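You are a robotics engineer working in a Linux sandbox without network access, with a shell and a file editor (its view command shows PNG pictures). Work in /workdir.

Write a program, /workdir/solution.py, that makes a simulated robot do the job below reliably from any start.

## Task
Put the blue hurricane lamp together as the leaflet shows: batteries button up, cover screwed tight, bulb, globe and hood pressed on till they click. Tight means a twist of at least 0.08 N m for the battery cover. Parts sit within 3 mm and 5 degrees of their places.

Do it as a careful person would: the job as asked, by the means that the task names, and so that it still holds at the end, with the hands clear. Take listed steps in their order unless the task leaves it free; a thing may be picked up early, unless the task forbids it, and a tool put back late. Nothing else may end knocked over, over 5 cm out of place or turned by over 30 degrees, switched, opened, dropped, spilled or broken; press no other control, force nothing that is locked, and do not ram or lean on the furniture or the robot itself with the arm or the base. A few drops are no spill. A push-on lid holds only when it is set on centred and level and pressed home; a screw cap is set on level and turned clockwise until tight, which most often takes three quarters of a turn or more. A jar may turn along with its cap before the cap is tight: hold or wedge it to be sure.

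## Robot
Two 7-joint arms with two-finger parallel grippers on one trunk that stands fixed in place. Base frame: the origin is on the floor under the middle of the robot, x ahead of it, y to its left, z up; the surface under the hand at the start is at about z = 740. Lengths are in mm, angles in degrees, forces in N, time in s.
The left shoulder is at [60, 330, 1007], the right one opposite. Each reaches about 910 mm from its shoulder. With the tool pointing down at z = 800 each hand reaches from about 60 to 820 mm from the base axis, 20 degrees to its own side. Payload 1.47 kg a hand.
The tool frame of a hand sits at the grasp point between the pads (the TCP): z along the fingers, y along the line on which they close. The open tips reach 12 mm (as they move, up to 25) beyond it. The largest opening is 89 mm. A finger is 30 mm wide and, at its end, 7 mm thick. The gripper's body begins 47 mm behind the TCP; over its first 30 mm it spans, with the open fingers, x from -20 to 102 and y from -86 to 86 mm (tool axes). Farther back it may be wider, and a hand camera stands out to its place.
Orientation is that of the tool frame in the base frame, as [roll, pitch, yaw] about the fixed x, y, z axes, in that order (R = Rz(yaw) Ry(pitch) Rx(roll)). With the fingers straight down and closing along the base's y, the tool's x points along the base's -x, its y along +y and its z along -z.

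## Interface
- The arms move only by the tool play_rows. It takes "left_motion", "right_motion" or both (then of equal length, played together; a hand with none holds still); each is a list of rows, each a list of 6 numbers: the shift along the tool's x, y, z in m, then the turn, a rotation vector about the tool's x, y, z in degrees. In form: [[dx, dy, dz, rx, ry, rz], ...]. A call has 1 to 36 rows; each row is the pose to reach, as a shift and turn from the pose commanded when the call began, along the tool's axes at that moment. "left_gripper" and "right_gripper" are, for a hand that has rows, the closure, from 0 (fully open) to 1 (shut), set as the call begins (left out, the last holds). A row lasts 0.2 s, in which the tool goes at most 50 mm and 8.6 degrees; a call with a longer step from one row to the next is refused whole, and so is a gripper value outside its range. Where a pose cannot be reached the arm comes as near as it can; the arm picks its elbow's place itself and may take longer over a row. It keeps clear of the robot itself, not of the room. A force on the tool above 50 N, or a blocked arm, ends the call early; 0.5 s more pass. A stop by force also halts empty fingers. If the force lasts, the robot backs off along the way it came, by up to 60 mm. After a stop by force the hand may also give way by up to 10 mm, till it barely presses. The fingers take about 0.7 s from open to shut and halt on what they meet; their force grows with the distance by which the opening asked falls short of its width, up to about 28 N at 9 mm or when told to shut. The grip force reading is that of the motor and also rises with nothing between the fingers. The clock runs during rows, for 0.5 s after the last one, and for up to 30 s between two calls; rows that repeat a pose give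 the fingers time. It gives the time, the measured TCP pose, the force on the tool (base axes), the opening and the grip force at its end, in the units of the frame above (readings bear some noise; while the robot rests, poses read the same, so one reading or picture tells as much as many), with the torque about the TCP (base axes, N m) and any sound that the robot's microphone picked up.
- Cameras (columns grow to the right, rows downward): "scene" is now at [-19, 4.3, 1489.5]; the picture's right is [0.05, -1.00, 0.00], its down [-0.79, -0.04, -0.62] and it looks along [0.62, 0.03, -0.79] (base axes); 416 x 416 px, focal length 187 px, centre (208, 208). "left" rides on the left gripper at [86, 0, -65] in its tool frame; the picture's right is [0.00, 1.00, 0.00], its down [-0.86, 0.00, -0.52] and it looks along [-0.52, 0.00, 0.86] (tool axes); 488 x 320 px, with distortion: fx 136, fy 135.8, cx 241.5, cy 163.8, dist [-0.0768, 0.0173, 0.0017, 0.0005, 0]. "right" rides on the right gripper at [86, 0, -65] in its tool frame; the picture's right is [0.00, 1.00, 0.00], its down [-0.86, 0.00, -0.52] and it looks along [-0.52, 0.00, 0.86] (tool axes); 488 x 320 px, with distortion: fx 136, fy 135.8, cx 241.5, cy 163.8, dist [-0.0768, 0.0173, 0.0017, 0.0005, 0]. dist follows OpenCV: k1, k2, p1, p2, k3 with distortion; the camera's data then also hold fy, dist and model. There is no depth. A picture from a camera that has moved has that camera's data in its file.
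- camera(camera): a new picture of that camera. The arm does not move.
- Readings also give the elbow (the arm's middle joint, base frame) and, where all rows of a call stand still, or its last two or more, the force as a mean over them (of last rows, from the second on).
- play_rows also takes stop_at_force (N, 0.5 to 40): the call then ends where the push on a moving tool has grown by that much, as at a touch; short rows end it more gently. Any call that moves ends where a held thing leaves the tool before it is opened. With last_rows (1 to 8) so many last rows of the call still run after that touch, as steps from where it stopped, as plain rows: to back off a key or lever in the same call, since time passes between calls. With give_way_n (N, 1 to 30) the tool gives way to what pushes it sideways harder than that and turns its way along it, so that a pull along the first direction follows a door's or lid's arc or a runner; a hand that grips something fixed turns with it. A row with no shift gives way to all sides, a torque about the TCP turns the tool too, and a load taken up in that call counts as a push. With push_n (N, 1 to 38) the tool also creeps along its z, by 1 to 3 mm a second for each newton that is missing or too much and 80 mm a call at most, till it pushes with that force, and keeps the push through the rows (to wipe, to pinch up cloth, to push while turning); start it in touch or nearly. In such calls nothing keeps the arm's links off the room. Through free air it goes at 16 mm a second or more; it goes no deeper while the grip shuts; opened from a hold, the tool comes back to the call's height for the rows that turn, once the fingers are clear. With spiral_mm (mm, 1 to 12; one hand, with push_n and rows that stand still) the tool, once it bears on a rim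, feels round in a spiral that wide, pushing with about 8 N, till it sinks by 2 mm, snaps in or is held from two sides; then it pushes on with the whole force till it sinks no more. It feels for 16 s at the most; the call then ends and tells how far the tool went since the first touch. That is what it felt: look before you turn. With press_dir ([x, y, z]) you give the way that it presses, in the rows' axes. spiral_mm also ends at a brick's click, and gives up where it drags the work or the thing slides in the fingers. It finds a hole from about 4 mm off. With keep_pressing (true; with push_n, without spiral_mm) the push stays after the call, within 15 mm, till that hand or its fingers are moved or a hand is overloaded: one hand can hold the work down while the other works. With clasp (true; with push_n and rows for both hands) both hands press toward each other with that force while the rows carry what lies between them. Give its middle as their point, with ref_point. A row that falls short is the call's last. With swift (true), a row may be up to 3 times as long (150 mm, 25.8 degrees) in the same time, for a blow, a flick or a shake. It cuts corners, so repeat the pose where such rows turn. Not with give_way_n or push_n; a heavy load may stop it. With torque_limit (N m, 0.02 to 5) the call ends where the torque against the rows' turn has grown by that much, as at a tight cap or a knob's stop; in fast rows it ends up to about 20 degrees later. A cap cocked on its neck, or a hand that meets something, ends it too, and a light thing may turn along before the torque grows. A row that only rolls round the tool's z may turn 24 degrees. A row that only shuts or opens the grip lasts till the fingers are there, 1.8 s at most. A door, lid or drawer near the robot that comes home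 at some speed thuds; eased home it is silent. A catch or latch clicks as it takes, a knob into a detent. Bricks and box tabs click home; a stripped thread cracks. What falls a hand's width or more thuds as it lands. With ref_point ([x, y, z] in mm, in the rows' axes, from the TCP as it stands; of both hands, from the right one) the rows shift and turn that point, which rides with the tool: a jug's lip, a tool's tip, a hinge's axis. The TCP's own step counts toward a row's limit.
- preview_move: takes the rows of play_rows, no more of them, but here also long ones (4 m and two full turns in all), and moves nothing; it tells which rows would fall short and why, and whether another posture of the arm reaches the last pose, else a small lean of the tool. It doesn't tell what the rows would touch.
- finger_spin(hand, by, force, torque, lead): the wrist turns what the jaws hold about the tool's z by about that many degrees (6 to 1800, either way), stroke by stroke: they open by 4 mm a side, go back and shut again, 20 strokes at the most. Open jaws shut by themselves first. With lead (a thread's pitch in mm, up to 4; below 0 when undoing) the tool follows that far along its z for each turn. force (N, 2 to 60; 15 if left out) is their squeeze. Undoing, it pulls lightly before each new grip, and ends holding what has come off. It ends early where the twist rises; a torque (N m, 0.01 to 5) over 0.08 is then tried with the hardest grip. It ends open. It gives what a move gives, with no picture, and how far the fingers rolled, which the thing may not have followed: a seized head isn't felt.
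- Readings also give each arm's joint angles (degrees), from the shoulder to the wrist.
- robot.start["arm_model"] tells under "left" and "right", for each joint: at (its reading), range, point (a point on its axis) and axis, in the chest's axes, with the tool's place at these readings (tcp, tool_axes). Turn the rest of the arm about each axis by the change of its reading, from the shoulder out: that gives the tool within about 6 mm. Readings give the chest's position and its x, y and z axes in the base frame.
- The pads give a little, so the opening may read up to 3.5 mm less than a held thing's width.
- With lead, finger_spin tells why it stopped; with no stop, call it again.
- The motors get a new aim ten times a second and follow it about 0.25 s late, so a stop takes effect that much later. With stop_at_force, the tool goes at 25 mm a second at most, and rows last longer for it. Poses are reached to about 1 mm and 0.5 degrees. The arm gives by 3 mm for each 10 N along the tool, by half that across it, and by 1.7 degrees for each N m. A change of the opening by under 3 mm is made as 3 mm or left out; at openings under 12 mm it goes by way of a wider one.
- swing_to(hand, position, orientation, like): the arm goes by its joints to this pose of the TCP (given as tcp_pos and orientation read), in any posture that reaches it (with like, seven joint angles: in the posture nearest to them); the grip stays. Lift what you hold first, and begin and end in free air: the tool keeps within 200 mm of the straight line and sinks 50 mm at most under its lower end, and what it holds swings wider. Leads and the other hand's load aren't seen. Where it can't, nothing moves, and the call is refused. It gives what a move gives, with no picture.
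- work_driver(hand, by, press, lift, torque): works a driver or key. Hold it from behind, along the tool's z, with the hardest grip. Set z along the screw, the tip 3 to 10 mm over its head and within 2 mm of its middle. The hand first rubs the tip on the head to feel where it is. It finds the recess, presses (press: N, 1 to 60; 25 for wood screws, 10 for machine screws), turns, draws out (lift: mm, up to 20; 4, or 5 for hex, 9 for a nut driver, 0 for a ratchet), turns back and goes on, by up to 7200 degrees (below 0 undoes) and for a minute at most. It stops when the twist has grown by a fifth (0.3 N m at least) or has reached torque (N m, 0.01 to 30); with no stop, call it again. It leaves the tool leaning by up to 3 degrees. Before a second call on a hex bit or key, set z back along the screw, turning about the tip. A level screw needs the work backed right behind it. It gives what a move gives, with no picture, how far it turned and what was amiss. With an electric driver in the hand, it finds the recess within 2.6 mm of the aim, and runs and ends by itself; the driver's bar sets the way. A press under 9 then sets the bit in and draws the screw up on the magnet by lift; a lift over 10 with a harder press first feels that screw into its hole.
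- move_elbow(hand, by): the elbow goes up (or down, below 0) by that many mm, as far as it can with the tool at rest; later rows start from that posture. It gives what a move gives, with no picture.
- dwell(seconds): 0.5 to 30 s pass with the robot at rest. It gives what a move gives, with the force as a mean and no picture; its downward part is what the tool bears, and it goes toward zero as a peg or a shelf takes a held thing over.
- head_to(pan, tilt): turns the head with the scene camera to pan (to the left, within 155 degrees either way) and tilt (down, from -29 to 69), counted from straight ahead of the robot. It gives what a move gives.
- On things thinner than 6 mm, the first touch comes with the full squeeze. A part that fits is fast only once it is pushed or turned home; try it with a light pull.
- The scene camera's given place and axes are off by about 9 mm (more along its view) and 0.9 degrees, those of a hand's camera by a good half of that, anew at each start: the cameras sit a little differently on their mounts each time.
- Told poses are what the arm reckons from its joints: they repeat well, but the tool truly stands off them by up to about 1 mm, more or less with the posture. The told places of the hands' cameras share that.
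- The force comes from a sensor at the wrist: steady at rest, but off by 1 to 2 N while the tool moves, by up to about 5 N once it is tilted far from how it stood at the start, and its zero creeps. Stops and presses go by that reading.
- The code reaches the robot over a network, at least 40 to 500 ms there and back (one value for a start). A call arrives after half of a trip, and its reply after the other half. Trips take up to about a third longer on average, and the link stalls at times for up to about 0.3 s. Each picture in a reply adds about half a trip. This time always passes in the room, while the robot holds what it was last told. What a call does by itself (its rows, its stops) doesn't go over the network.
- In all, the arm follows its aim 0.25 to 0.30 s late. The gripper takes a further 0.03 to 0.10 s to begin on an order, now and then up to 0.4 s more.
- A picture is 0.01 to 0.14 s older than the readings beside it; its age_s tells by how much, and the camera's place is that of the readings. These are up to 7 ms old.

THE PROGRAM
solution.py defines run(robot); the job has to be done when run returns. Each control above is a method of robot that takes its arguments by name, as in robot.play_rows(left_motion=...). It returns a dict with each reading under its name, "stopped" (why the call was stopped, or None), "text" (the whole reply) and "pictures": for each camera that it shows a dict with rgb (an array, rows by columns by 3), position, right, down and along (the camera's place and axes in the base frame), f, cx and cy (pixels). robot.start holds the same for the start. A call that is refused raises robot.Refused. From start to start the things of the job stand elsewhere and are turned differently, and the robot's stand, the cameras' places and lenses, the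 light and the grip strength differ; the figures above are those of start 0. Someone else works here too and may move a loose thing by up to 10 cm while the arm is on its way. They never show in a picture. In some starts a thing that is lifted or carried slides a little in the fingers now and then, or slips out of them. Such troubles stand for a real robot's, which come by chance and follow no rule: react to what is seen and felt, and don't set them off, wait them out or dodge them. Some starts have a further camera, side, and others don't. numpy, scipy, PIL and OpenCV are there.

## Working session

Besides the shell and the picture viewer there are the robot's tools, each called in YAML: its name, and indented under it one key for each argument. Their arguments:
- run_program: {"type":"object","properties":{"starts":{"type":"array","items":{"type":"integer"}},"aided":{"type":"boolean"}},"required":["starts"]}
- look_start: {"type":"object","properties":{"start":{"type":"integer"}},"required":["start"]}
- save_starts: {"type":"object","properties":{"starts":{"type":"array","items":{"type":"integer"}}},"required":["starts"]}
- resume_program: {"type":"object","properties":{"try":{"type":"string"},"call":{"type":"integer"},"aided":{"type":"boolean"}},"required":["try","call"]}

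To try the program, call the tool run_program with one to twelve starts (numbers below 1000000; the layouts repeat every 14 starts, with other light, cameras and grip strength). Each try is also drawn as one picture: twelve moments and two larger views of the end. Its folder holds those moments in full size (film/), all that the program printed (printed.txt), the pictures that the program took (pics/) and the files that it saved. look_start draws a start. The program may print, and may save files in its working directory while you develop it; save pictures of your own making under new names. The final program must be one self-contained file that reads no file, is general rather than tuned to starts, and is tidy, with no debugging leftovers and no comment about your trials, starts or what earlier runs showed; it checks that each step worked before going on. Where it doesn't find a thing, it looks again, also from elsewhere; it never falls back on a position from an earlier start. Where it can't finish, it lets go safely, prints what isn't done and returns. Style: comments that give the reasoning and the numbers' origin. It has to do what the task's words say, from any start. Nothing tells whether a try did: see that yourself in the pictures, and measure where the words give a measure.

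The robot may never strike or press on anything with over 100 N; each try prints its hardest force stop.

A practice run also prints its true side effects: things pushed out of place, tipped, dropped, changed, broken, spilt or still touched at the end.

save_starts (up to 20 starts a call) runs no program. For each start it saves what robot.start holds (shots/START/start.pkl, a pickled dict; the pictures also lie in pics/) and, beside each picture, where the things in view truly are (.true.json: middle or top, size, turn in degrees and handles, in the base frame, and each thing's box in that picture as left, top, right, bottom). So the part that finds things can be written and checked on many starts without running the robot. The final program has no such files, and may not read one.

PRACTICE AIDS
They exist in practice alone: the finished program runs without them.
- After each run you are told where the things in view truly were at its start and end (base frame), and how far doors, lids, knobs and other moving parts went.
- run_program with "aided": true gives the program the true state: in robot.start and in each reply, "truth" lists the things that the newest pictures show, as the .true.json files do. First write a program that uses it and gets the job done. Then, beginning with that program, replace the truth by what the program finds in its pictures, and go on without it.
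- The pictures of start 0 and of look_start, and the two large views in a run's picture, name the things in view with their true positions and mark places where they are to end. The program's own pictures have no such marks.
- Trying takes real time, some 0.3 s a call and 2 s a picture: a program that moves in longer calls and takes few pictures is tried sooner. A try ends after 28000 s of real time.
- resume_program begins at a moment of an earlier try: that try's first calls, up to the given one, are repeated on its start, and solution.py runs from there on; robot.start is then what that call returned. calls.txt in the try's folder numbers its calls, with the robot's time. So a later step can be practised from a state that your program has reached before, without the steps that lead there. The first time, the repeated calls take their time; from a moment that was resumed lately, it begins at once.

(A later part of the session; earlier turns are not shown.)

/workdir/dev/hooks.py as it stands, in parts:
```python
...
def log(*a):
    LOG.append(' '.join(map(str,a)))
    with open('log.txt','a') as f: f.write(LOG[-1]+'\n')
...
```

```bash
cd /workdir; for s in $(seq 114 125); do f=runs/044_start$s/log.txt; echo "== $s snaps $(grep -c 'heard: snap' $f) other sounds: $(grep -o 'heard: [a-z, ]*' $f | grep -v snap | tr '\n' ' ') rolled $(grep -o 'fingers rolled: [0-9.-]*' $f | cut -d' ' -f3| tr '\n' ' ') $(grep -c 'rose to the torque' $f)"; grep FASTEN $f | sed 's/FASTEN //; s/ gap//; s/True/T/; s/battery/bat/' | tr '\n' '|'; echo; done
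```

```text
== 114 snaps 3 other sounds:  rolled 690.0  1
bat 0.2 -> 0.2 T|bat 0.9 -> 0.9 T|bat -0.1 -> -0.1 T|cover 7.0 -> -0.3 T|bulb 2.7 -> 2.7 T|bulb 2.7 -> 1.0 T|globe 0.2 -> -1.6 T|hood 1.8 -> -0.3 T|
== 115 snaps 3 other sounds:  rolled 723.0  1
bat 34.1 -> 2.2 T|bat 0.5 -> 0.5 T|bat -1.1 -> -1.1 T|cover 7.8 -> 0.3 T|bulb 9.3 -> 0.1 T|bulb 9.3 -> -1.2 T|globe 0.2 -> -1.2 T|hood 2.0 -> 0.5 T|
== 116 snaps 3 other sounds:  rolled 679.0  1
bat 0.1 -> 0.1 T|bat 0.2 -> 0.2 T|bat 0.5 -> 0.5 T|cover 7.3 -> 0.8 T|bulb 3.1 -> 3.1 T|bulb 3.1 -> 1.5 T|globe 1.9 -> 0.2 T|hood 1.6 -> -0.2 T|
== 117 snaps 3 other sounds:  rolled 714.0  1
bat -2.0 -> -2.0 T|bat 0.0 -> 0.0 T|bat 0.3 -> 0.3 T|cover 8.6 -> 2.2 T|bulb -0.1 -> -0.1 T|bulb -0.1 -> -1.3 T|globe 2.3 -> 0.4 T|hood 1.7 -> -0.3 T|
== 118 snaps 3 other sounds:  rolled 744.0  1
bat -0.5 -> -0.5 T|bat 30.3 -> -0.8 T|bat -0.2 -> -0.2 T|cover 7.6 -> 1.8 T|bulb 2.9 -> 2.9 T|bulb 2.9 -> 1.1 T|globe 6.7 -> 0.4 T|hood 1.9 -> 0.1 T|
== 119 snaps 3 other sounds:  rolled 715.0  1
bat 30.7 -> -1.7 T|bat -0.4 -> -0.4 T|bat -0.3 -> -0.3 T|cover 8.2 -> -0.1 T|bulb 0.9 -> 0.9 T|bulb 0.9 -> -1.0 T|globe 6.6 -> -0.2 T|hood 1.7 -> -0.0 T|
== 120 snaps 3 other sounds:  rolled 689.0  1
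bat 0.2 -> 0.2 T|bat 0.2 -> 0.2 T|bat -0.1 -> -0.1 T|cover 6.4 -> -1.7 T|bulb 10.1 -> 0.9 T|bulb 10.1 -> -0.5 T|globe 1.1 -> -0.7 T|hood 2.2 -> 0.3 T|
== 121 snaps 3 other sounds:  rolled 670.0  1
bat 0.5 -> 0.5 T|bat 0.7 -> 0.7 T|bat 0.4 -> 0.4 T|cover 7.5 -> -0.3 T|bulb 1.5 -> 1.5 T|bulb 1.5 -> 0.4 T|globe 0.5 -> -0.8 T|hood 2.0 -> 0.3 T|
== 122 snaps 3 other sounds:  rolled 691.0  1
bat 0.1 -> 0.1 T|bat 0.3 -> 0.3 T|bat 0.7 -> 0.7 T|cover 6.9 -> 1.3 T|bulb 3.2 -> 3.2 T|bulb 3.2 -> 1.7 T|globe 1.5 -> -1.7 T|hood 3.0 -> 1.4 T|
== 123 snaps 3 other sounds:  rolled 723.0  1
bat 0.0 -> 0.0 T|bat -0.0 -> -0.0 T|bat 0.9 -> 0.9 T|cover 8.9 -> 1.4 T|bulb 15.1 -> 5.7 T|bulb 15.1 -> 4.5 T|globe 1.3 -> -0.1 T|hood 2.3 -> 0.7 T|
== 124 snaps 3 other sounds:  rolled 733.0  1
bat 0.2 -> 0.2 T|bat -0.0 -> -0.0 T|bat 0.2 -> 0.2 T|cover 7.5 -> 0.5 T|bulb 3.3 -> 3.3 T|bulb 3.3 -> 1.5 T|globe 0.3 -> -1.0 T|hood 2.0 -> 0.1 T|
== 125 snaps 3 other sounds:  rolled 700.0  1
bat -0.1 -> -0.1 T|bat -0.1 -> -0.1 T|bat 0.4 -> 0.4 T|cover 6.6 -> -0.1 T|bulb 2.0 -> 2.0 T|bulb 2.0 -> 0.4 T|globe 1.4 -> -0.0 T|hood 3.0 -> 1.1 T|
```

```bash
cd /workdir; grep -n "SURVEY\|^    \|PRINT\|CHOOSE\|preview" runs/044_start118/log.txt | grep -v "every row" | cut -c1-230 | tail -42
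```

```text
32:SURVEY 13s cpu [array([ 1.7,  1.9,  3.8, -0.2, -0.3,  0.1]), array([ 1.6,  3.7, 12. , -0.5,  0.4, -0.1])]
33:    base [511.8  65.9 760. ] tilt 0 head 87
34:    cover [ 573.  -115.7  773. ] tilt 0 head 74
35:    hood [779.2 -91.9 763.5] tilt 0 head 139
36:    battery [712.5 259.6 769.8] tilt 0 head -159
37:    battery [635.1  70.2 769.8] tilt 0 head -134
38:    battery [501.5 263.9 769.7] tilt 0 head -46
39:    globe [730.4 133.5 769. ] tilt 90 head -49
40:    bulb [824.3 339.6 751.2] tilt 88 head 98
42:CHOOSE battery left grip 0 cost 0.1+0.0 pick [505.4 262.9 804.5] tw -6 put [532.5  50.3 811.5] tw -6 0.2s
73:CHOOSE battery left grip 1 cost 0.3+0.0 pick [631.7  72.2 804.5] tw -6 put [487.9  56.3 811.5] tw 54 0.1s
110:CHOOSE battery left grip 1 cost 0.7+0.1 pick [708.5 259.6 804.5] tw 6 put [515.4  91.  811.5] tw -69 0.1s
141:CHOOSE cover right grip 1 cost 0.0+0.2 pick [ 573.  -115.7  816.6] tw 7 put [511.3  65.5 846.6] tw -2 0.1s
146:PRINT Setback: the cover is no longer where it was.
182:SURVEY 8s cpu [array([ 1.7,  1. ,  5.2, -0.2, -0.3,  0.1]), array([ 1.6,  3.7, 12. , -0.5,  0.4, -0.1])]
183:    base [512.   66.1 773.3] tilt 0 head 57
184:    cover [651.9 -72.  773. ] tilt 0 head 134
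185:    hood [778.9 -91.8 763.5] tilt 0 head 139
186:    globe [730.2 133.2 769. ] tilt 90 head -49
187:    bulb [823.8 339.1 751.2] tilt 88 head 98
189:CHOOSE cover right grip 0 cost 0.6+0.2 pick [651.9 -72.  816.6] tw 21 put [512.   66.1 846.6] tw 13 0.1s
221:PRINT Setback: neither hand can take the bulb as it lies.
257:SURVEY 9s cpu [array([ 1.7,  1. ,  5.2, -0.2, -0.3,  0.1]), array([ 1.6,  2.6, 13.7, -0.5,  0.4, -0.1])]
258:    base [509.2  71.1 788. ] tilt 0 head 39
259:    hood [778.6 -91.2 763.5] tilt 0 head 170
260:    globe [730.  133.3 769. ] tilt 90 head -49
261:    bulb [823.6 338.9 751.2] tilt 88 head 98
263:CHOOSE bulb left grip 31 cost 0.9+2.6 pick [820.2 338.3 769.2] tw 9 put [446.9 -67.1 772.5] tw -74 1.5s
288:CHOOSE bulb right grip 1 cost 0.7+1.1 pick [458.6 -76.7 771.6] tw -74 put [506.9  51.5 867. ] tw 59 0.1s
328:CHOOSE globe left grip 11 cost 0.3+2.2 pick [727.3 132.8 777.7] tw -35 put [621.3 -20.8 782. ] tw -32 2.7s
353:CHOOSE globe right grip 1 cost 1.0+1.1 pick [626.7 -36.3 778.5] tw -67 put [500.1  70.3 870.7] tw -48 0.2s
389:CHOOSE hood right grip 3 cost 0.8+0.3 pick [773.5 -92.5 792.5] tw -4 put [505.2  68.5 943.5] tw -4 0.1s
429:PRINT The lamp is put together.
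```

```bash
cd /workdir; grep -n -B14 -A3 "missed the bulb" runs/044_start120/log.txt | cut -c1-260 | sed 's/ j \[[^]]*\] el [0-9]*//'; grep  "bulb \[\|CHOOSE bulb" runs/044_start120/log.txt
```

```text
189-#144 322.4 r play_rows [2] at [383.3  14.5 771.9] F [-0.2 -0.3  0.7] w 22.1 
190-#145 323.8 r play_rows [1, 0.5495495495495495] at [383.4  14.6 771.9] F [ 0.  -0.1  0.2] w 39.4 
191-#146 329.8 r play_rows [26] at [ 378.1 -331.9 1087.9] F [-0.1  0.2  0.4] w 39.4 
192-#147 332.2 r swing_to [] at [ 380.1 -329.8 1089.6] F [-0.1  0.3  0.1] w 39.4 
193-  preview right 16 every row is in reach
194-CHOOSE bulb right grip 1 cost 0.6+1.0 pick [404.5   2.2 771.6] tw -58 put [543.8  71.9 867. ] tw -35 0.2s
195-#149 333.6 r play_rows [1, 0.5495495495495495] at [ 380.  -329.8 1090.1] F [-0.3  0.  -0.2] w 39.4 
196-#150 339.2 r play_rows [24] at [406.    1.5 842.4] F [-0.1  0.3 -0.1] w 39.4 
197-#151 339.2 r camera [] at [406.    1.5 842.4] F [-0.1  0.3 -0.1] w 39.4 
198-  sight bulb moved [ 0.6 -1.3  0. ] -1.3 agree 0.67  mount [ 3.3 -2.3 10.5]
199-#152 340.8 r play_rows [2] at [404.    0.  843.4] F [0.3 0.4 0.4] w 39.4 
200-#153 344.6 r play_rows [15, 5] at [405.    0.9 771.3] F [0.1 0.2 0.1] w 39.4 
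201-#154 345.9 r play_rows [1, 1.0] at [404.9   1.  771.5] F [-0.1  0.4  0.4] w 0.0 
202-#155 347.3 r play_rows [1, 0.5495495495495495] at [404.9   1.  771.5] F [0.  0.3 0.3] w 40.1 
203:PRINT Setback: the right hand has missed the bulb.
204-#156 348.9 l play_rows [4] at [ 379.8  479.8 1090.1] F [0.  0.2 0.2] w 47.6 
205-#157 349.9 l swing_to [] at [ 379.8  479.8 1090.1] F [0.1 0.1 0.1] w 47.6 
206-#158 351.2 l play_rows [1, 0.0] at [ 379.8  479.8 1090.1] F [0.1 0.2 0.1] w 88.4 
    bulb [ 764.2 -114.5  751.2] tilt 88 head 73
CHOOSE bulb right grip 19 cost 1.6+2.2 pick [ 761.7 -122.6  770.5] tw 63 put [382.7  14.2 774.5] tw -88 3.5s
CHOOSE bulb right grip 1 cost 0.6+1.0 pick [404.5   2.2 771.6] tw -58 put [543.8  71.9 867. ] tw -35 0.2s
    bulb [303.4  56.2 751.2] tilt 88 head -31
CHOOSE bulb right grip 1 cost 0.7+1.0 pick [317.8  47.6 771.6] tw -68 put [543.8  73.2 867. ] tw -34 0.1s
```

```bash
cd /workdir; cat > sm.sh <<'EOF'
#!/bin/bash
# summary of a batch: sm.sh 045
for d in runs/$1_start*; do f=$d/log.txt; echo "== ${d#runs/} snaps $(grep -c 'heard: snap' $f) $(grep -o 'heard: [a-z, ]*' $f | grep -v snap | tr '\n' ' ') rolled $(grep -o 'fingers rolled: [0-9.-]*' $f | cut -d' ' -f3| tr '\n' ' ') $(grep FASTEN $f | awk '{ if ($7!="True" || ($2=="battery" && ($4>4||$6>3||$6<-3)) || ($2=="cover" && ($4>11||$4<4)) || ($2!="cover" && $4>5)) printf "%s %s>%s%s|", $2,$4,$6,($7=="True"?"":" FAIL") }')"; done
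EOF
chmod +x sm.sh; ./sm.sh 044
```

```text
== 044_start114 snaps 3  rolled 690.0  
== 044_start115 snaps 3  rolled 723.0  battery 34.1>2.2|bulb 9.3>0.1|bulb 9.3>-1.2|
== 044_start116 snaps 3  rolled 679.0  
== 044_start117 snaps 3  rolled 714.0  
== 044_start118 snaps 3  rolled 744.0  battery 30.3>-0.8|globe 6.7>0.4|
== 044_start119 snaps 3  rolled 715.0  battery 30.7>-1.7|globe 6.6>-0.2|
== 044_start120 snaps 3  rolled 689.0  bulb 10.1>0.9|bulb 10.1>-0.5|
== 044_start121 snaps 3  rolled 670.0  
== 044_start122 snaps 3  rolled 691.0  
== 044_start123 snaps 3  rolled 723.0  bulb 15.1>5.7|bulb 15.1>4.5|
== 044_start124 snaps 3  rolled 733.0  
== 044_start125 snaps 3  rolled 700.0  
```

run_program:
  starts: [1000,1001,1002,1003,1004,1005,1006,1007,1008,1009,1010,1011]
  aided: false

```text
start 1000: the program ran to its end; ended at 512 s after 264 calls; force stops 0; side effects: none; picture: runs/045_start1000/film.png
truly, at the start (base frame, mm): lamp base middle [512.0, 67.0, 760.0], turned -127.0 degrees; yellow battery middle [502.0, 263.0, 770.0], turned 163.0 degrees; yellow battery middle [634.0, 71.0, 770.0], turned 42.0 degrees; yellow battery middle [711.0, 259.0, 770.0], turned 58.0 degrees; battery cover middle [572.0, -114.0, 773.0], turned 25.0 degrees; lamp bulb middle [821.0, 338.0, 751.0], turned -9.0 degrees; lamp globe middle [729.0, 134.0, 769.0], turned 40.0 degrees; lamp hood middle [777.0, -90.0, 763.0], turned 11.0 degrees
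truly, at the end (base frame, mm): lamp base middle [511.0, 68.0, 760.0], turned -133.0 degrees; yellow battery middle [527.0, 53.0, 777.0], turned 135.0 degrees; yellow battery middle [490.0, 61.0, 777.0], turned 89.0 degrees; yellow battery middle [515.0, 89.0, 777.0], turned -45.0 degrees; battery cover middle [511.0, 68.0, 803.0], turned 51.0 degrees; lamp globe middle [511.0, 68.0, 856.0], turned -133.0 degrees; lamp hood middle [511.0, 68.0, 914.0], turned 41.0 degrees
[264] The lamp is put together.
264 calls, clock 512.0, real 324s

start 1001: the program ran to its end; ended at 429 s after 218 calls; force stops 0; side effects: none; picture: runs/045_start1001/film.png
truly, at the start (base frame, mm): lamp base middle [392.0, 124.0, 760.0], turned 100.0 degrees; yellow battery middle [667.0, 170.0, 770.0], turned -51.0 degrees; yellow battery middle [596.0, 53.0, 770.0], turned 1.0 degrees; yellow battery middle [390.0, 244.0, 770.0], turned 104.0 degrees; battery cover middle [458.0, -24.0, 773.0], turned -145.0 degrees; lamp bulb middle [715.0, -160.0, 751.0], turned -41.0 degrees; lamp globe middle [662.0, 326.0, 769.0], turned -165.0 degrees; lamp hood middle [622.0, -57.0, 763.0], turned 25.0 degrees; bulb holder middle [680.0, 40.0, 748.0], turned -90.0 degrees
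truly, at the end (base frame, mm): lamp base middle [393.0, 126.0, 760.0], turned 86.0 degrees; battery cover middle [393.0, 126.0, 803.0], turned -162.0 degrees; lamp bulb middle [393.0, 126.0, 850.0], turned -58.0 degrees; lamp globe middle [393.0, 126.0, 856.0], turned 30.0 degrees; lamp hood middle [393.0, 126.0, 914.0], turned 54.0 degrees; driftwood stick middle [590.0, 505.0, 747.0], turned 1.0 degrees; driftwood stick middle [600.0, 565.0, 747.0], turned -2.0 degrees; driftwood stick middle [620.0, 625.0, 747.0], turned -2.0 degrees
[218] The lamp is put together.
218 calls, clock 429.3, real 284s

start 1002: the program ran to its end; ended at 452 s after 238 calls; force stops 0; side effects: none; picture: runs/045_start1002/film.png
truly, at the start (base frame, mm): lamp base middle [562.0, 77.0, 760.0], turned -18.0 degrees; yellow battery middle [408.0, 273.0, 770.0], turned 144.0 degrees; yellow battery middle [598.0, 328.0, 770.0], turned 155.0 degrees; yellow battery middle [614.0, 202.0, 770.0], turned 41.0 degrees; battery cover middle [430.0, -75.0, 773.0], turned -37.0 degrees; lamp bulb middle [762.0, -113.0, 751.0], turned -31.0 degrees; lamp globe middle [415.0, 155.0, 769.0], turned 134.0 degrees; lamp hood middle [622.0, -88.0, 763.0], turned 2.0 degrees; bulb holder middle [680.0, 40.0, 748.0], turned -90.0 degrees
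truly, at the end (base frame, mm): lamp base middle [563.0, 81.0, 760.0], turned -30.0 degrees; battery cover middle [563.0, 81.0, 803.0], turned -20.0 degrees; lamp globe middle [563.0, 81.0, 856.0], turned 156.0 degrees; lamp hood middle [563.0, 81.0, 914.0], turned 8.0 degrees; driftwood stick middle [590.0, 505.0, 747.0], turned 1.0 degrees; driftwood stick middle [600.0, 565.0, 747.0], turned -2.0 degrees; driftwood stick middle [620.0, 625.0, 747.0], turned -2.0 degrees
[238] The lamp is put together.
238 calls, clock 452.0, real 278s

start 1003: the program ran to its end; ended at 532 s after 264 calls; force stops 0; side effects: none; picture: runs/045_start1003/film.png
truly, at the start (base frame, mm): lamp base middle [557.0, 128.0, 760.0], turned 35.0 degrees; yellow battery middle [387.0, 139.0, 770.0], turned 5.0 degrees; yellow battery middle [578.0, 260.0, 770.0], turned 104.0 degrees; yellow battery middle [466.0, 317.0, 770.0], turned -146.0 degrees; battery cover middle [409.0, -51.0, 773.0], turned -26.0 degrees; lamp bulb middle [546.0, -48.0, 751.0], turned -9.0 degrees; lamp globe middle [727.0, 249.0, 769.0], turned -27.0 degrees; lamp hood middle [719.0, -89.0, 763.0], turned 179.0 degrees; bulb holder middle [680.0, 40.0, 748.0], turned -90.0 degrees; driftwood stick middle [590.0, 505.0, 747.0], turned 1.0 degrees; driftwood stick middle [600.0, 565.0, 747.0], turned -2.0 degrees
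truly, at the end (base frame, mm): lamp base middle [548.0, 137.0, 760.0], turned 17.0 degrees; battery cover middle [548.0, 137.0, 803.0], turned -25.0 degrees; lamp bulb middle [548.0, 137.0, 850.0], turned 75.0 degrees; lamp globe middle [548.0, 137.0, 856.0], turned 86.0 degrees; lamp hood middle [548.0, 137.0, 914.0], turned -156.0 degrees; driftwood stick middle [590.0, 505.0, 747.0], turned 1.0 degrees; driftwood stick middle [600.0, 565.0, 747.0], turned -2.0 degrees; driftwood stick middle [620.0, 625.0, 747.0], turned -2.0 degrees
[81] Setback: the battery is no longer where it was.
[264] The lamp is put together.
264 calls, clock 532.3, real 323s

start 1004: the program ran to its end; ended at 422 s after 228 calls; force stops 0; side effects: none; picture: runs/045_start1004/film.png
truly, at the start (base frame, mm): lamp base middle [580.0, 66.0, 760.0], turned 83.0 degrees; yellow battery middle [453.0, 61.0, 770.0], turned 54.0 degrees; yellow battery middle [473.0, 208.0, 770.0], turned 161.0 degrees; yellow battery middle [557.0, 217.0, 770.0], turned 2.0 degrees; battery cover middle [441.0, -100.0, 773.0], turned -134.0 degrees; lamp bulb middle [689.0, -47.0, 751.0], turned -81.0 degrees; lamp globe middle [676.0, 239.0, 782.0], turned -28.0 degrees; lamp hood middle [637.0, -135.0, 763.0], turned -27.0 degrees; driftwood stick middle [590.0, 505.0, 747.0], turned 1.0 degrees; driftwood stick middle [600.0, 565.0, 747.0], turned -2.0 degrees
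truly, at the end (base frame, mm): lamp base middle [581.0, 66.0, 760.0], turned 78.0 degrees; yellow battery middle [588.0, 46.0, 777.0], turned 11.0 degrees; yellow battery middle [596.0, 82.0, 777.0], turned -137.0 degrees; yellow battery middle [560.0, 71.0, 777.0], turned 3.0 degrees; battery cover middle [581.0, 66.0, 803.0], turned -105.0 degrees; lamp bulb middle [581.0, 66.0, 850.0], turned 71.0 degrees; lamp globe middle [581.0, 66.0, 856.0], turned -42.0 degrees; lamp hood middle [581.0, 66.0, 914.0], turned -11.0 degrees; driftwood stick middle [590.0, 505.0, 747.0], turned 1.0 degrees; driftwood stick middle [600.0, 565.0, 747.0], turned -2.0 degrees; driftwood stick middle [620.0, 625.0, 747.0], turned -2.0 degrees
[228] The lamp is put together.
228 calls, clock 421.9, real 273s

start 1005: the program ran to its end; ended at 519 s after 273 calls; force stops 0; side effects: none; picture: runs/045_start1005/film.png
truly, at the start (base frame, mm): lamp base middle [509.0, 51.0, 760.0], turned -25.0 degrees; yellow battery middle [717.0, 118.0, 770.0], turned 12.0 degrees; yellow battery middle [543.0, 248.0, 770.0], turned 82.0 degrees; yellow battery middle [642.0, 116.0, 770.0], turned -155.0 degrees; battery cover middle [491.0, -123.0, 773.0], turned 51.0 degrees; lamp bulb middle [785.0, 118.0, 751.0], turned -138.0 degrees; lamp globe middle [647.0, 270.0, 769.0], turned 35.0 degrees; lamp hood middle [701.0, -89.0, 763.0], turned 33.0 degrees; driftwood stick middle [640.0, 505.0, 747.0], turned 1.0 degrees; bulb holder middle [730.0, 40.0, 748.0], turned -90.0 degrees
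truly, at the end (base frame, mm): lamp base middle [510.0, 51.0, 760.0], turned -29.0 degrees; yellow battery middle [521.0, 70.0, 777.0], turned -91.0 degrees; yellow battery middle [521.0, 33.0, 777.0], turned 38.0 degrees; yellow battery middle [489.0, 50.0, 777.0], turned -140.0 degrees; battery cover middle [510.0, 51.0, 803.0], turned -17.0 degrees; lamp bulb middle [510.0, 51.0, 850.0], turned -152.0 degrees; lamp globe middle [510.0, 51.0, 856.0], turned 52.0 degrees; lamp hood middle [510.0, 51.0, 914.0], turned 55.0 degrees; driftwood stick middle [640.0, 505.0, 747.0], turned 1.0 degrees; driftwood stick middle [650.0, 565.0, 747.0], turned -2.0 degrees
[104] Setback: the cover is no longer where it was.
[273] The lamp is put together.
273 calls, clock 519.2, real 308s

start 1006: the program ran to its end; ended at 472 s after 242 calls; force stops 0; side effects: none; picture: runs/045_start1006/film.png
truly, at the start (base frame, mm): lamp base middle [536.0, 85.0, 760.0], turned 109.0 degrees; yellow battery middle [565.0, 371.0, 770.0], turned 157.0 degrees; yellow battery middle [485.0, 270.0, 770.0], turned -41.0 degrees; yellow battery middle [583.0, 240.0, 770.0], turned -102.0 degrees; battery cover middle [565.0, -103.0, 773.0], turned 64.0 degrees; lamp bulb middle [742.0, 36.0, 751.0], turned -49.0 degrees; lamp globe middle [703.0, 250.0, 769.0], turned -33.0 degrees; lamp hood middle [707.0, -86.0, 763.0], turned 49.0 degrees; bulb holder middle [680.0, 40.0, 748.0], turned -90.0 degrees; driftwood stick middle [590.0, 505.0, 747.0], turned 1.0 degrees; driftwood stick middle [600.0, 565.0, 747.0], turned -2.0 degrees
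truly, at the end (base frame, mm): lamp base middle [537.0, 87.0, 760.0], turned 98.0 degrees; yellow battery middle [551.0, 69.0, 777.0], turned 100.0 degrees; yellow battery middle [546.0, 107.0, 777.0], turned -124.0 degrees; yellow battery middle [516.0, 84.0, 777.0], turned -79.0 degrees; battery cover middle [537.0, 87.0, 803.0], turned -102.0 degrees; lamp bulb middle [537.0, 87.0, 850.0], turned 152.0 degrees; lamp globe middle [537.0, 87.0, 856.0], turned -160.0 degrees; lamp hood middle [537.0, 87.0, 914.0], turned 74.0 degrees; driftwood stick middle [590.0, 505.0, 747.0], turned 1.0 degrees; driftwood stick middle [600.0, 565.0, 747.0], turned -2.0 degrees; driftwood stick middle [620.0, 625.0, 747.0], turned -2.0 degrees
[242] The lamp is put together.
242 calls, clock 472.1, real 288s

start 1007: the program ran to its end; ended at 780 s after 369 calls; force stops 0; side effects: none; picture: runs/045_start1007/film.png
truly, at the start (base frame, mm): lamp base middle [556.0, 117.0, 760.0], turned 12.0 degrees; yellow battery middle [397.0, 104.0, 770.0], turned 157.0 degrees; yellow battery middle [751.0, 33.0, 770.0], turned -25.0 degrees; yellow battery middle [559.0, 233.0, 770.0], turned -14.0 degrees; battery cover middle [468.0, -105.0, 773.0], turned 106.0 degrees; lamp bulb middle [671.0, 220.0, 751.0], turned -85.0 degrees; lamp globe middle [707.0, 304.0, 769.0], turned -128.0 degrees; lamp hood middle [668.0, -124.0, 763.0], turned -47.0 degrees; bulb holder middle [680.0, 40.0, 748.0], turned -90.0 degrees
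truly, at the end (base frame, mm): lamp base middle [557.0, 118.0, 760.0], turned 6.0 degrees; battery cover middle [557.0, 118.0, 803.0], turned 133.0 degrees; lamp bulb middle [557.0, 118.0, 850.0], turned -129.0 degrees; lamp globe middle [557.0, 118.0, 856.0], turned -124.0 degrees; lamp hood middle [557.0, 118.0, 914.0], turned -19.0 degrees; driftwood stick middle [590.0, 505.0, 747.0], turned 1.0 degrees; driftwood stick middle [600.0, 565.0, 747.0], turned -2.0 degrees; driftwood stick middle [620.0, 625.0, 747.0], turned -2.0 degrees
[85] Setback: the battery has slipped out of the left hand.
[146] Setback: the battery has slipped out of the right hand.
[369] The lamp is put together.
369 calls, clock 779.6, real 422s

start 1008: the program ran to its end; ended at 528 s after 274 calls; force stops 0; side effects: none; picture: runs/045_start1008/film.png
truly, at the start (base frame, mm): lamp base middle [535.0, 66.0, 760.0], turned -145.0 degrees; yellow battery middle [353.0, 275.0, 770.0], turned -63.0 degrees; yellow battery middle [627.0, 339.0, 770.0], turned -43.0 degrees; yellow battery middle [489.0, 260.0, 770.0], turned 31.0 degrees; battery cover middle [468.0, -112.0, 773.0], turned -151.0 degrees; lamp bulb middle [423.0, 132.0, 751.0], turned -55.0 degrees; lamp globe middle [590.0, 216.0, 769.0], turned 7.0 degrees; lamp hood middle [671.0, -108.0, 763.0], turned 119.0 degrees; driftwood stick middle [590.0, 505.0, 747.0], turned 1.0 degrees; driftwood stick middle [600.0, 565.0, 747.0], turned -2.0 degrees; bulb holder middle [680.0, 40.0, 748.0], turned -90.0 degrees; driftwood stick middle [620.0, 625.0, 747.0], turned -2.0 degrees
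truly, at the end (base frame, mm): lamp base middle [537.0, 69.0, 760.0], turned -154.0 degrees; yellow battery middle [515.0, 70.0, 777.0], turned -47.0 degrees; yellow battery middle [546.0, 50.0, 777.0], turned 9.0 degrees; battery cover middle [537.0, 69.0, 803.0], turned -139.0 degrees; lamp bulb middle [537.0, 69.0, 850.0], turned -84.0 degrees; lamp globe middle [537.0, 69.0, 856.0], turned 74.0 degrees; lamp hood middle [537.0, 69.0, 914.0], turned 146.0 degrees; driftwood stick middle [590.0, 505.0, 747.0], turned 1.0 degrees; driftwood stick middle [600.0, 565.0, 747.0], turned -2.0 degrees; driftwood stick middle [620.0, 625.0, 747.0], turned -2.0 degrees
[58] Setback: the battery is no longer where it was.
[274] The lamp is put together.
274 calls, clock 527.6, real 323s

start 1009: the program ran to its end; ended at 716 s after 375 calls; force stops 0; side effects: none; picture: runs/045_start1009/film.png
truly, at the start (base frame, mm): lamp base middle [514.0, 150.0, 760.0], turned 21.0 degrees; yellow battery middle [802.0, 117.0, 770.0], turned -146.0 degrees; yellow battery middle [665.0, 203.0, 770.0], turned -34.0 degrees; yellow battery middle [594.0, 280.0, 770.0], turned 163.0 degrees; battery cover middle [483.0, -11.0, 773.0], turned -134.0 degrees; lamp bulb middle [781.0, -133.0, 751.0], turned -3.0 degrees; lamp globe middle [646.0, 60.0, 769.0], turned -14.0 degrees; lamp hood middle [628.0, -76.0, 763.0], turned -107.0 degrees; bulb holder middle [730.0, 40.0, 748.0], turned -90.0 degrees
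truly, at the end (base frame, mm): lamp base middle [513.0, 149.0, 760.0], turned 19.0 degrees; battery cover middle [513.0, 149.0, 803.0], turned -110.0 degrees; lamp bulb middle [513.0, 149.0, 850.0], turned 139.0 degrees; lamp globe middle [513.0, 149.0, 856.0], turned -95.0 degrees; lamp hood middle [513.0, 149.0, 914.0], turned -84.0 degrees; driftwood stick middle [640.0, 505.0, 747.0], turned 1.0 degrees; driftwood stick middle [650.0, 565.0, 747.0], turned -2.0 degrees
[42] Setback: the battery has slipped out of the left hand.
[108] Setback: the battery has slipped out of the left hand.
[243] Setback: the right hand has missed the bulb.
[375] The lamp is put together.
375 calls, clock 716.3, real 395s

start 1010: the program ran to its end; ended at 413 s after 216 calls; force stops 0; side effects: none; picture: runs/045_start1010/film.png
truly, at the start (base frame, mm): lamp base middle [732.0, 268.0, 760.0], turned -138.0 degrees; yellow battery middle [558.0, 273.0, 770.0], turned 153.0 degrees; yellow battery middle [707.0, 416.0, 770.0], turned -104.0 degrees; yellow battery middle [415.0, 274.0, 770.0], turned 11.0 degrees; battery cover middle [629.0, 103.0, 773.0], turned 10.0 degrees; lamp bulb middle [516.0, 201.0, 751.0], turned -100.0 degrees; lamp globe middle [501.0, 86.0, 769.0], turned -48.0 degrees; lamp hood middle [747.0, 4.0, 763.0], turned -174.0 degrees; driftwood stick middle [640.0, 605.0, 747.0], turned 1.0 degrees; driftwood stick middle [650.0, 665.0, 747.0], turned -2.0 degrees
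truly, at the end (base frame, mm): lamp base middle [733.0, 270.0, 760.0], turned -146.0 degrees; yellow battery middle [711.0, 268.0, 777.0], turned 157.0 degrees; yellow battery middle [742.0, 289.0, 777.0], turned -85.0 degrees; yellow battery middle [746.0, 251.0, 777.0], turned -29.0 degrees; battery cover middle [733.0, 270.0, 803.0], turned -15.0 degrees; lamp globe middle [733.0, 270.0, 856.0], turned 178.0 degrees; lamp hood middle [733.0, 270.0, 914.0], turned -147.0 degrees; driftwood stick middle [640.0, 605.0, 747.0], turned 1.0 degrees
[216] The lamp is put together.
216 calls, clock 412.9, real 261s

start 1011: the program ran to its end; ended at 572 s after 256 calls; force stops 0; side effects: none; picture: runs/045_start1011/film.png
truly, at the start (base frame, mm): lamp base middle [466.0, 452.0, 760.0], turned 160.0 degrees; yellow battery middle [607.0, 278.0, 770.0], turned 71.0 degrees; yellow battery middle [703.0, 52.0, 770.0], turned 14.0 degrees; yellow battery middle [419.0, 251.0, 770.0], turned 47.0 degrees; battery cover middle [524.0, 139.0, 773.0], turned -159.0 degrees; lamp bulb middle [793.0, 33.0, 751.0], turned 40.0 degrees; lamp globe middle [742.0, 250.0, 769.0], turned -21.0 degrees; lamp hood middle [606.0, -32.0, 763.0], turned -60.0 degrees; driftwood stick middle [640.0, 605.0, 747.0], turned 1.0 degrees; driftwood stick middle [650.0, 665.0, 747.0], turned -2.0 degrees; bulb holder middle [730.0, 140.0, 748.0], turned -90.0 degrees; driftwood stick middle [670.0, 725.0, 747.0], turned -2.0 degrees
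truly, at the end (base frame, mm): lamp base middle [466.0, 453.0, 760.0], turned 139.0 degrees; yellow battery middle [487.0, 448.0, 777.0], turned 60.0 degrees; yellow battery middle [459.0, 474.0, 777.0], turned -28.0 degrees; yellow battery middle [452.0, 436.0, 777.0], turned 67.0 degrees; battery cover middle [466.0, 453.0, 803.0], turned -156.0 degrees; lamp globe middle [466.0, 453.0, 856.0], turned 91.0 degrees; lamp hood middle [466.0, 453.0, 914.0], turned -36.0 degrees; driftwood stick middle [640.0, 605.0, 747.0], turned 1.0 degrees
[256] The lamp is put together.
256 calls, clock 571.8, real 332s
```

```bash
cd /workdir; ./sm.sh 045; grep -n "FASTEN\|sight base\|finger_spin" runs/045_start1003/log.txt | cut -c1-150 | sed 's/ j \[[^]]*\] el [0-9]*//'
```

```text
== 045_start1000 snaps 3  rolled 670.0  globe 5.8>-1.5|hood 8.3>0.2|
== 045_start1001 snaps 3  rolled 716.0  hood 7.8>1.3|
== 045_start1002 snaps 3  rolled 690.0  
== 045_start1003 snaps 3  rolled 670.0  globe 5.1>-0.2|
== 045_start1004 snaps 3  rolled 688.0  bulb 9.2>0.3|bulb 9.2>-1.3|
== 045_start1005 snaps 3  rolled 723.0  bulb 5.4>5.4|bulb 5.4>3.1|
== 045_start1006 snaps 3  rolled 863.0  
== 045_start1007 snaps 3  rolled 689.0  globe 6.2>-0.4|
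== 045_start1008 snaps 3  rolled 679.0  bulb 12.2>2.5|bulb 12.2>-0.2|hood 8.6>0.1|
== 045_start1009 snaps 3  rolled 684.0  globe 6.2>-0.8|hood 7.4>-0.7|
== 045_start1010 snaps 3  rolled 728.0  
== 045_start1011 snaps 3  rolled 727.0  globe 5.8>-0.2|
56:  sight base moved [ 0.9 -1.   0. ] -0.3 agree 0.79  mount [ 1.5 -3.3 -2.7]
61:  sight base moved [-0.4  0.3  0. ] -0.2 agree 0.77  mount [ 1.5 -3.3 -2.7]
67:FASTEN battery gap 0.4 -> 0.4 True
87:  sight base moved [-0.  1.  0.] -0.1 agree 0.78  mount [ 1.5 -3.3 -2.7]
92:  sight base moved [ 0.4 -0.   0. ] -0.2 agree 0.78  mount [ 1.5 -3.3 -2.7]
98:FASTEN battery gap 0.6 -> 0.6 True
167:  sight base moved [ 0.6 -0.2  0. ] -0.1 agree 0.84  mount [ 4.1 -4.9  8.5]
172:  sight base moved [ 0.4 -0.7  0. ] 0.3 agree 0.79  mount [ 4.1 -4.9  8.5]
178:FASTEN battery gap 0.7 -> 0.7 True
198:  sight base moved [0.1 1.  0. ] -6.3 agree 0.75  mount [ 1.5 -3.7 -2.1]
203:  sight base moved [ 0.1 -0.1  0. ] -1.0 agree 0.81  mount [ 1.5 -3.7 -2.1]
210:#160 344.9 l finger_spin [1080, 30, 0.15, 4] at [556.1 128.7 847.1] F [ 0.   0.2 -0.1] w 47.6 ['fin
211:FASTEN cover gap 7.2 -> -0.7 True
231:  sight base moved [-0.1  4.2 -0. ] 0.6 agree 0.83  mount [ 1.5 -3.5 -0.8]
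236:  sight base moved [-0.  -1.3 -0. ] -3.7 agree 0.60  mount [ 1.5 -3.5 -0.8]
242:FASTEN bulb gap 1.3 -> 1.3 True
249:FASTEN bulb gap 1.3 -> -0.5 True
270:  sight base moved [-2.8  0.  -0. ] -0.1 agree 0.66  mount [ 1.2 -2.6 -1.1]
275:  sight base moved [ 0.7 -0.   0. ] -0.1 agree 0.70  mount [ 1.2 -2.6 -1.1]
292:FASTEN globe gap 5.1 -> -0.2 True
312:  sight base moved [0. 0. 0.] 0.0 agree 0.62  mount [ 4.  -5.2 10.6]
316:  sight base moved [-7.6  5.5  0. ] 0.1 agree 0.73  mount [ 4.  -5.2 10.6]
321:  sight base moved [0. 0. 0.] 0.0 agree 0.75  mount [ 4.  -5.2 10.6]
336:FASTEN hood gap 2.6 -> 0.1 True
```

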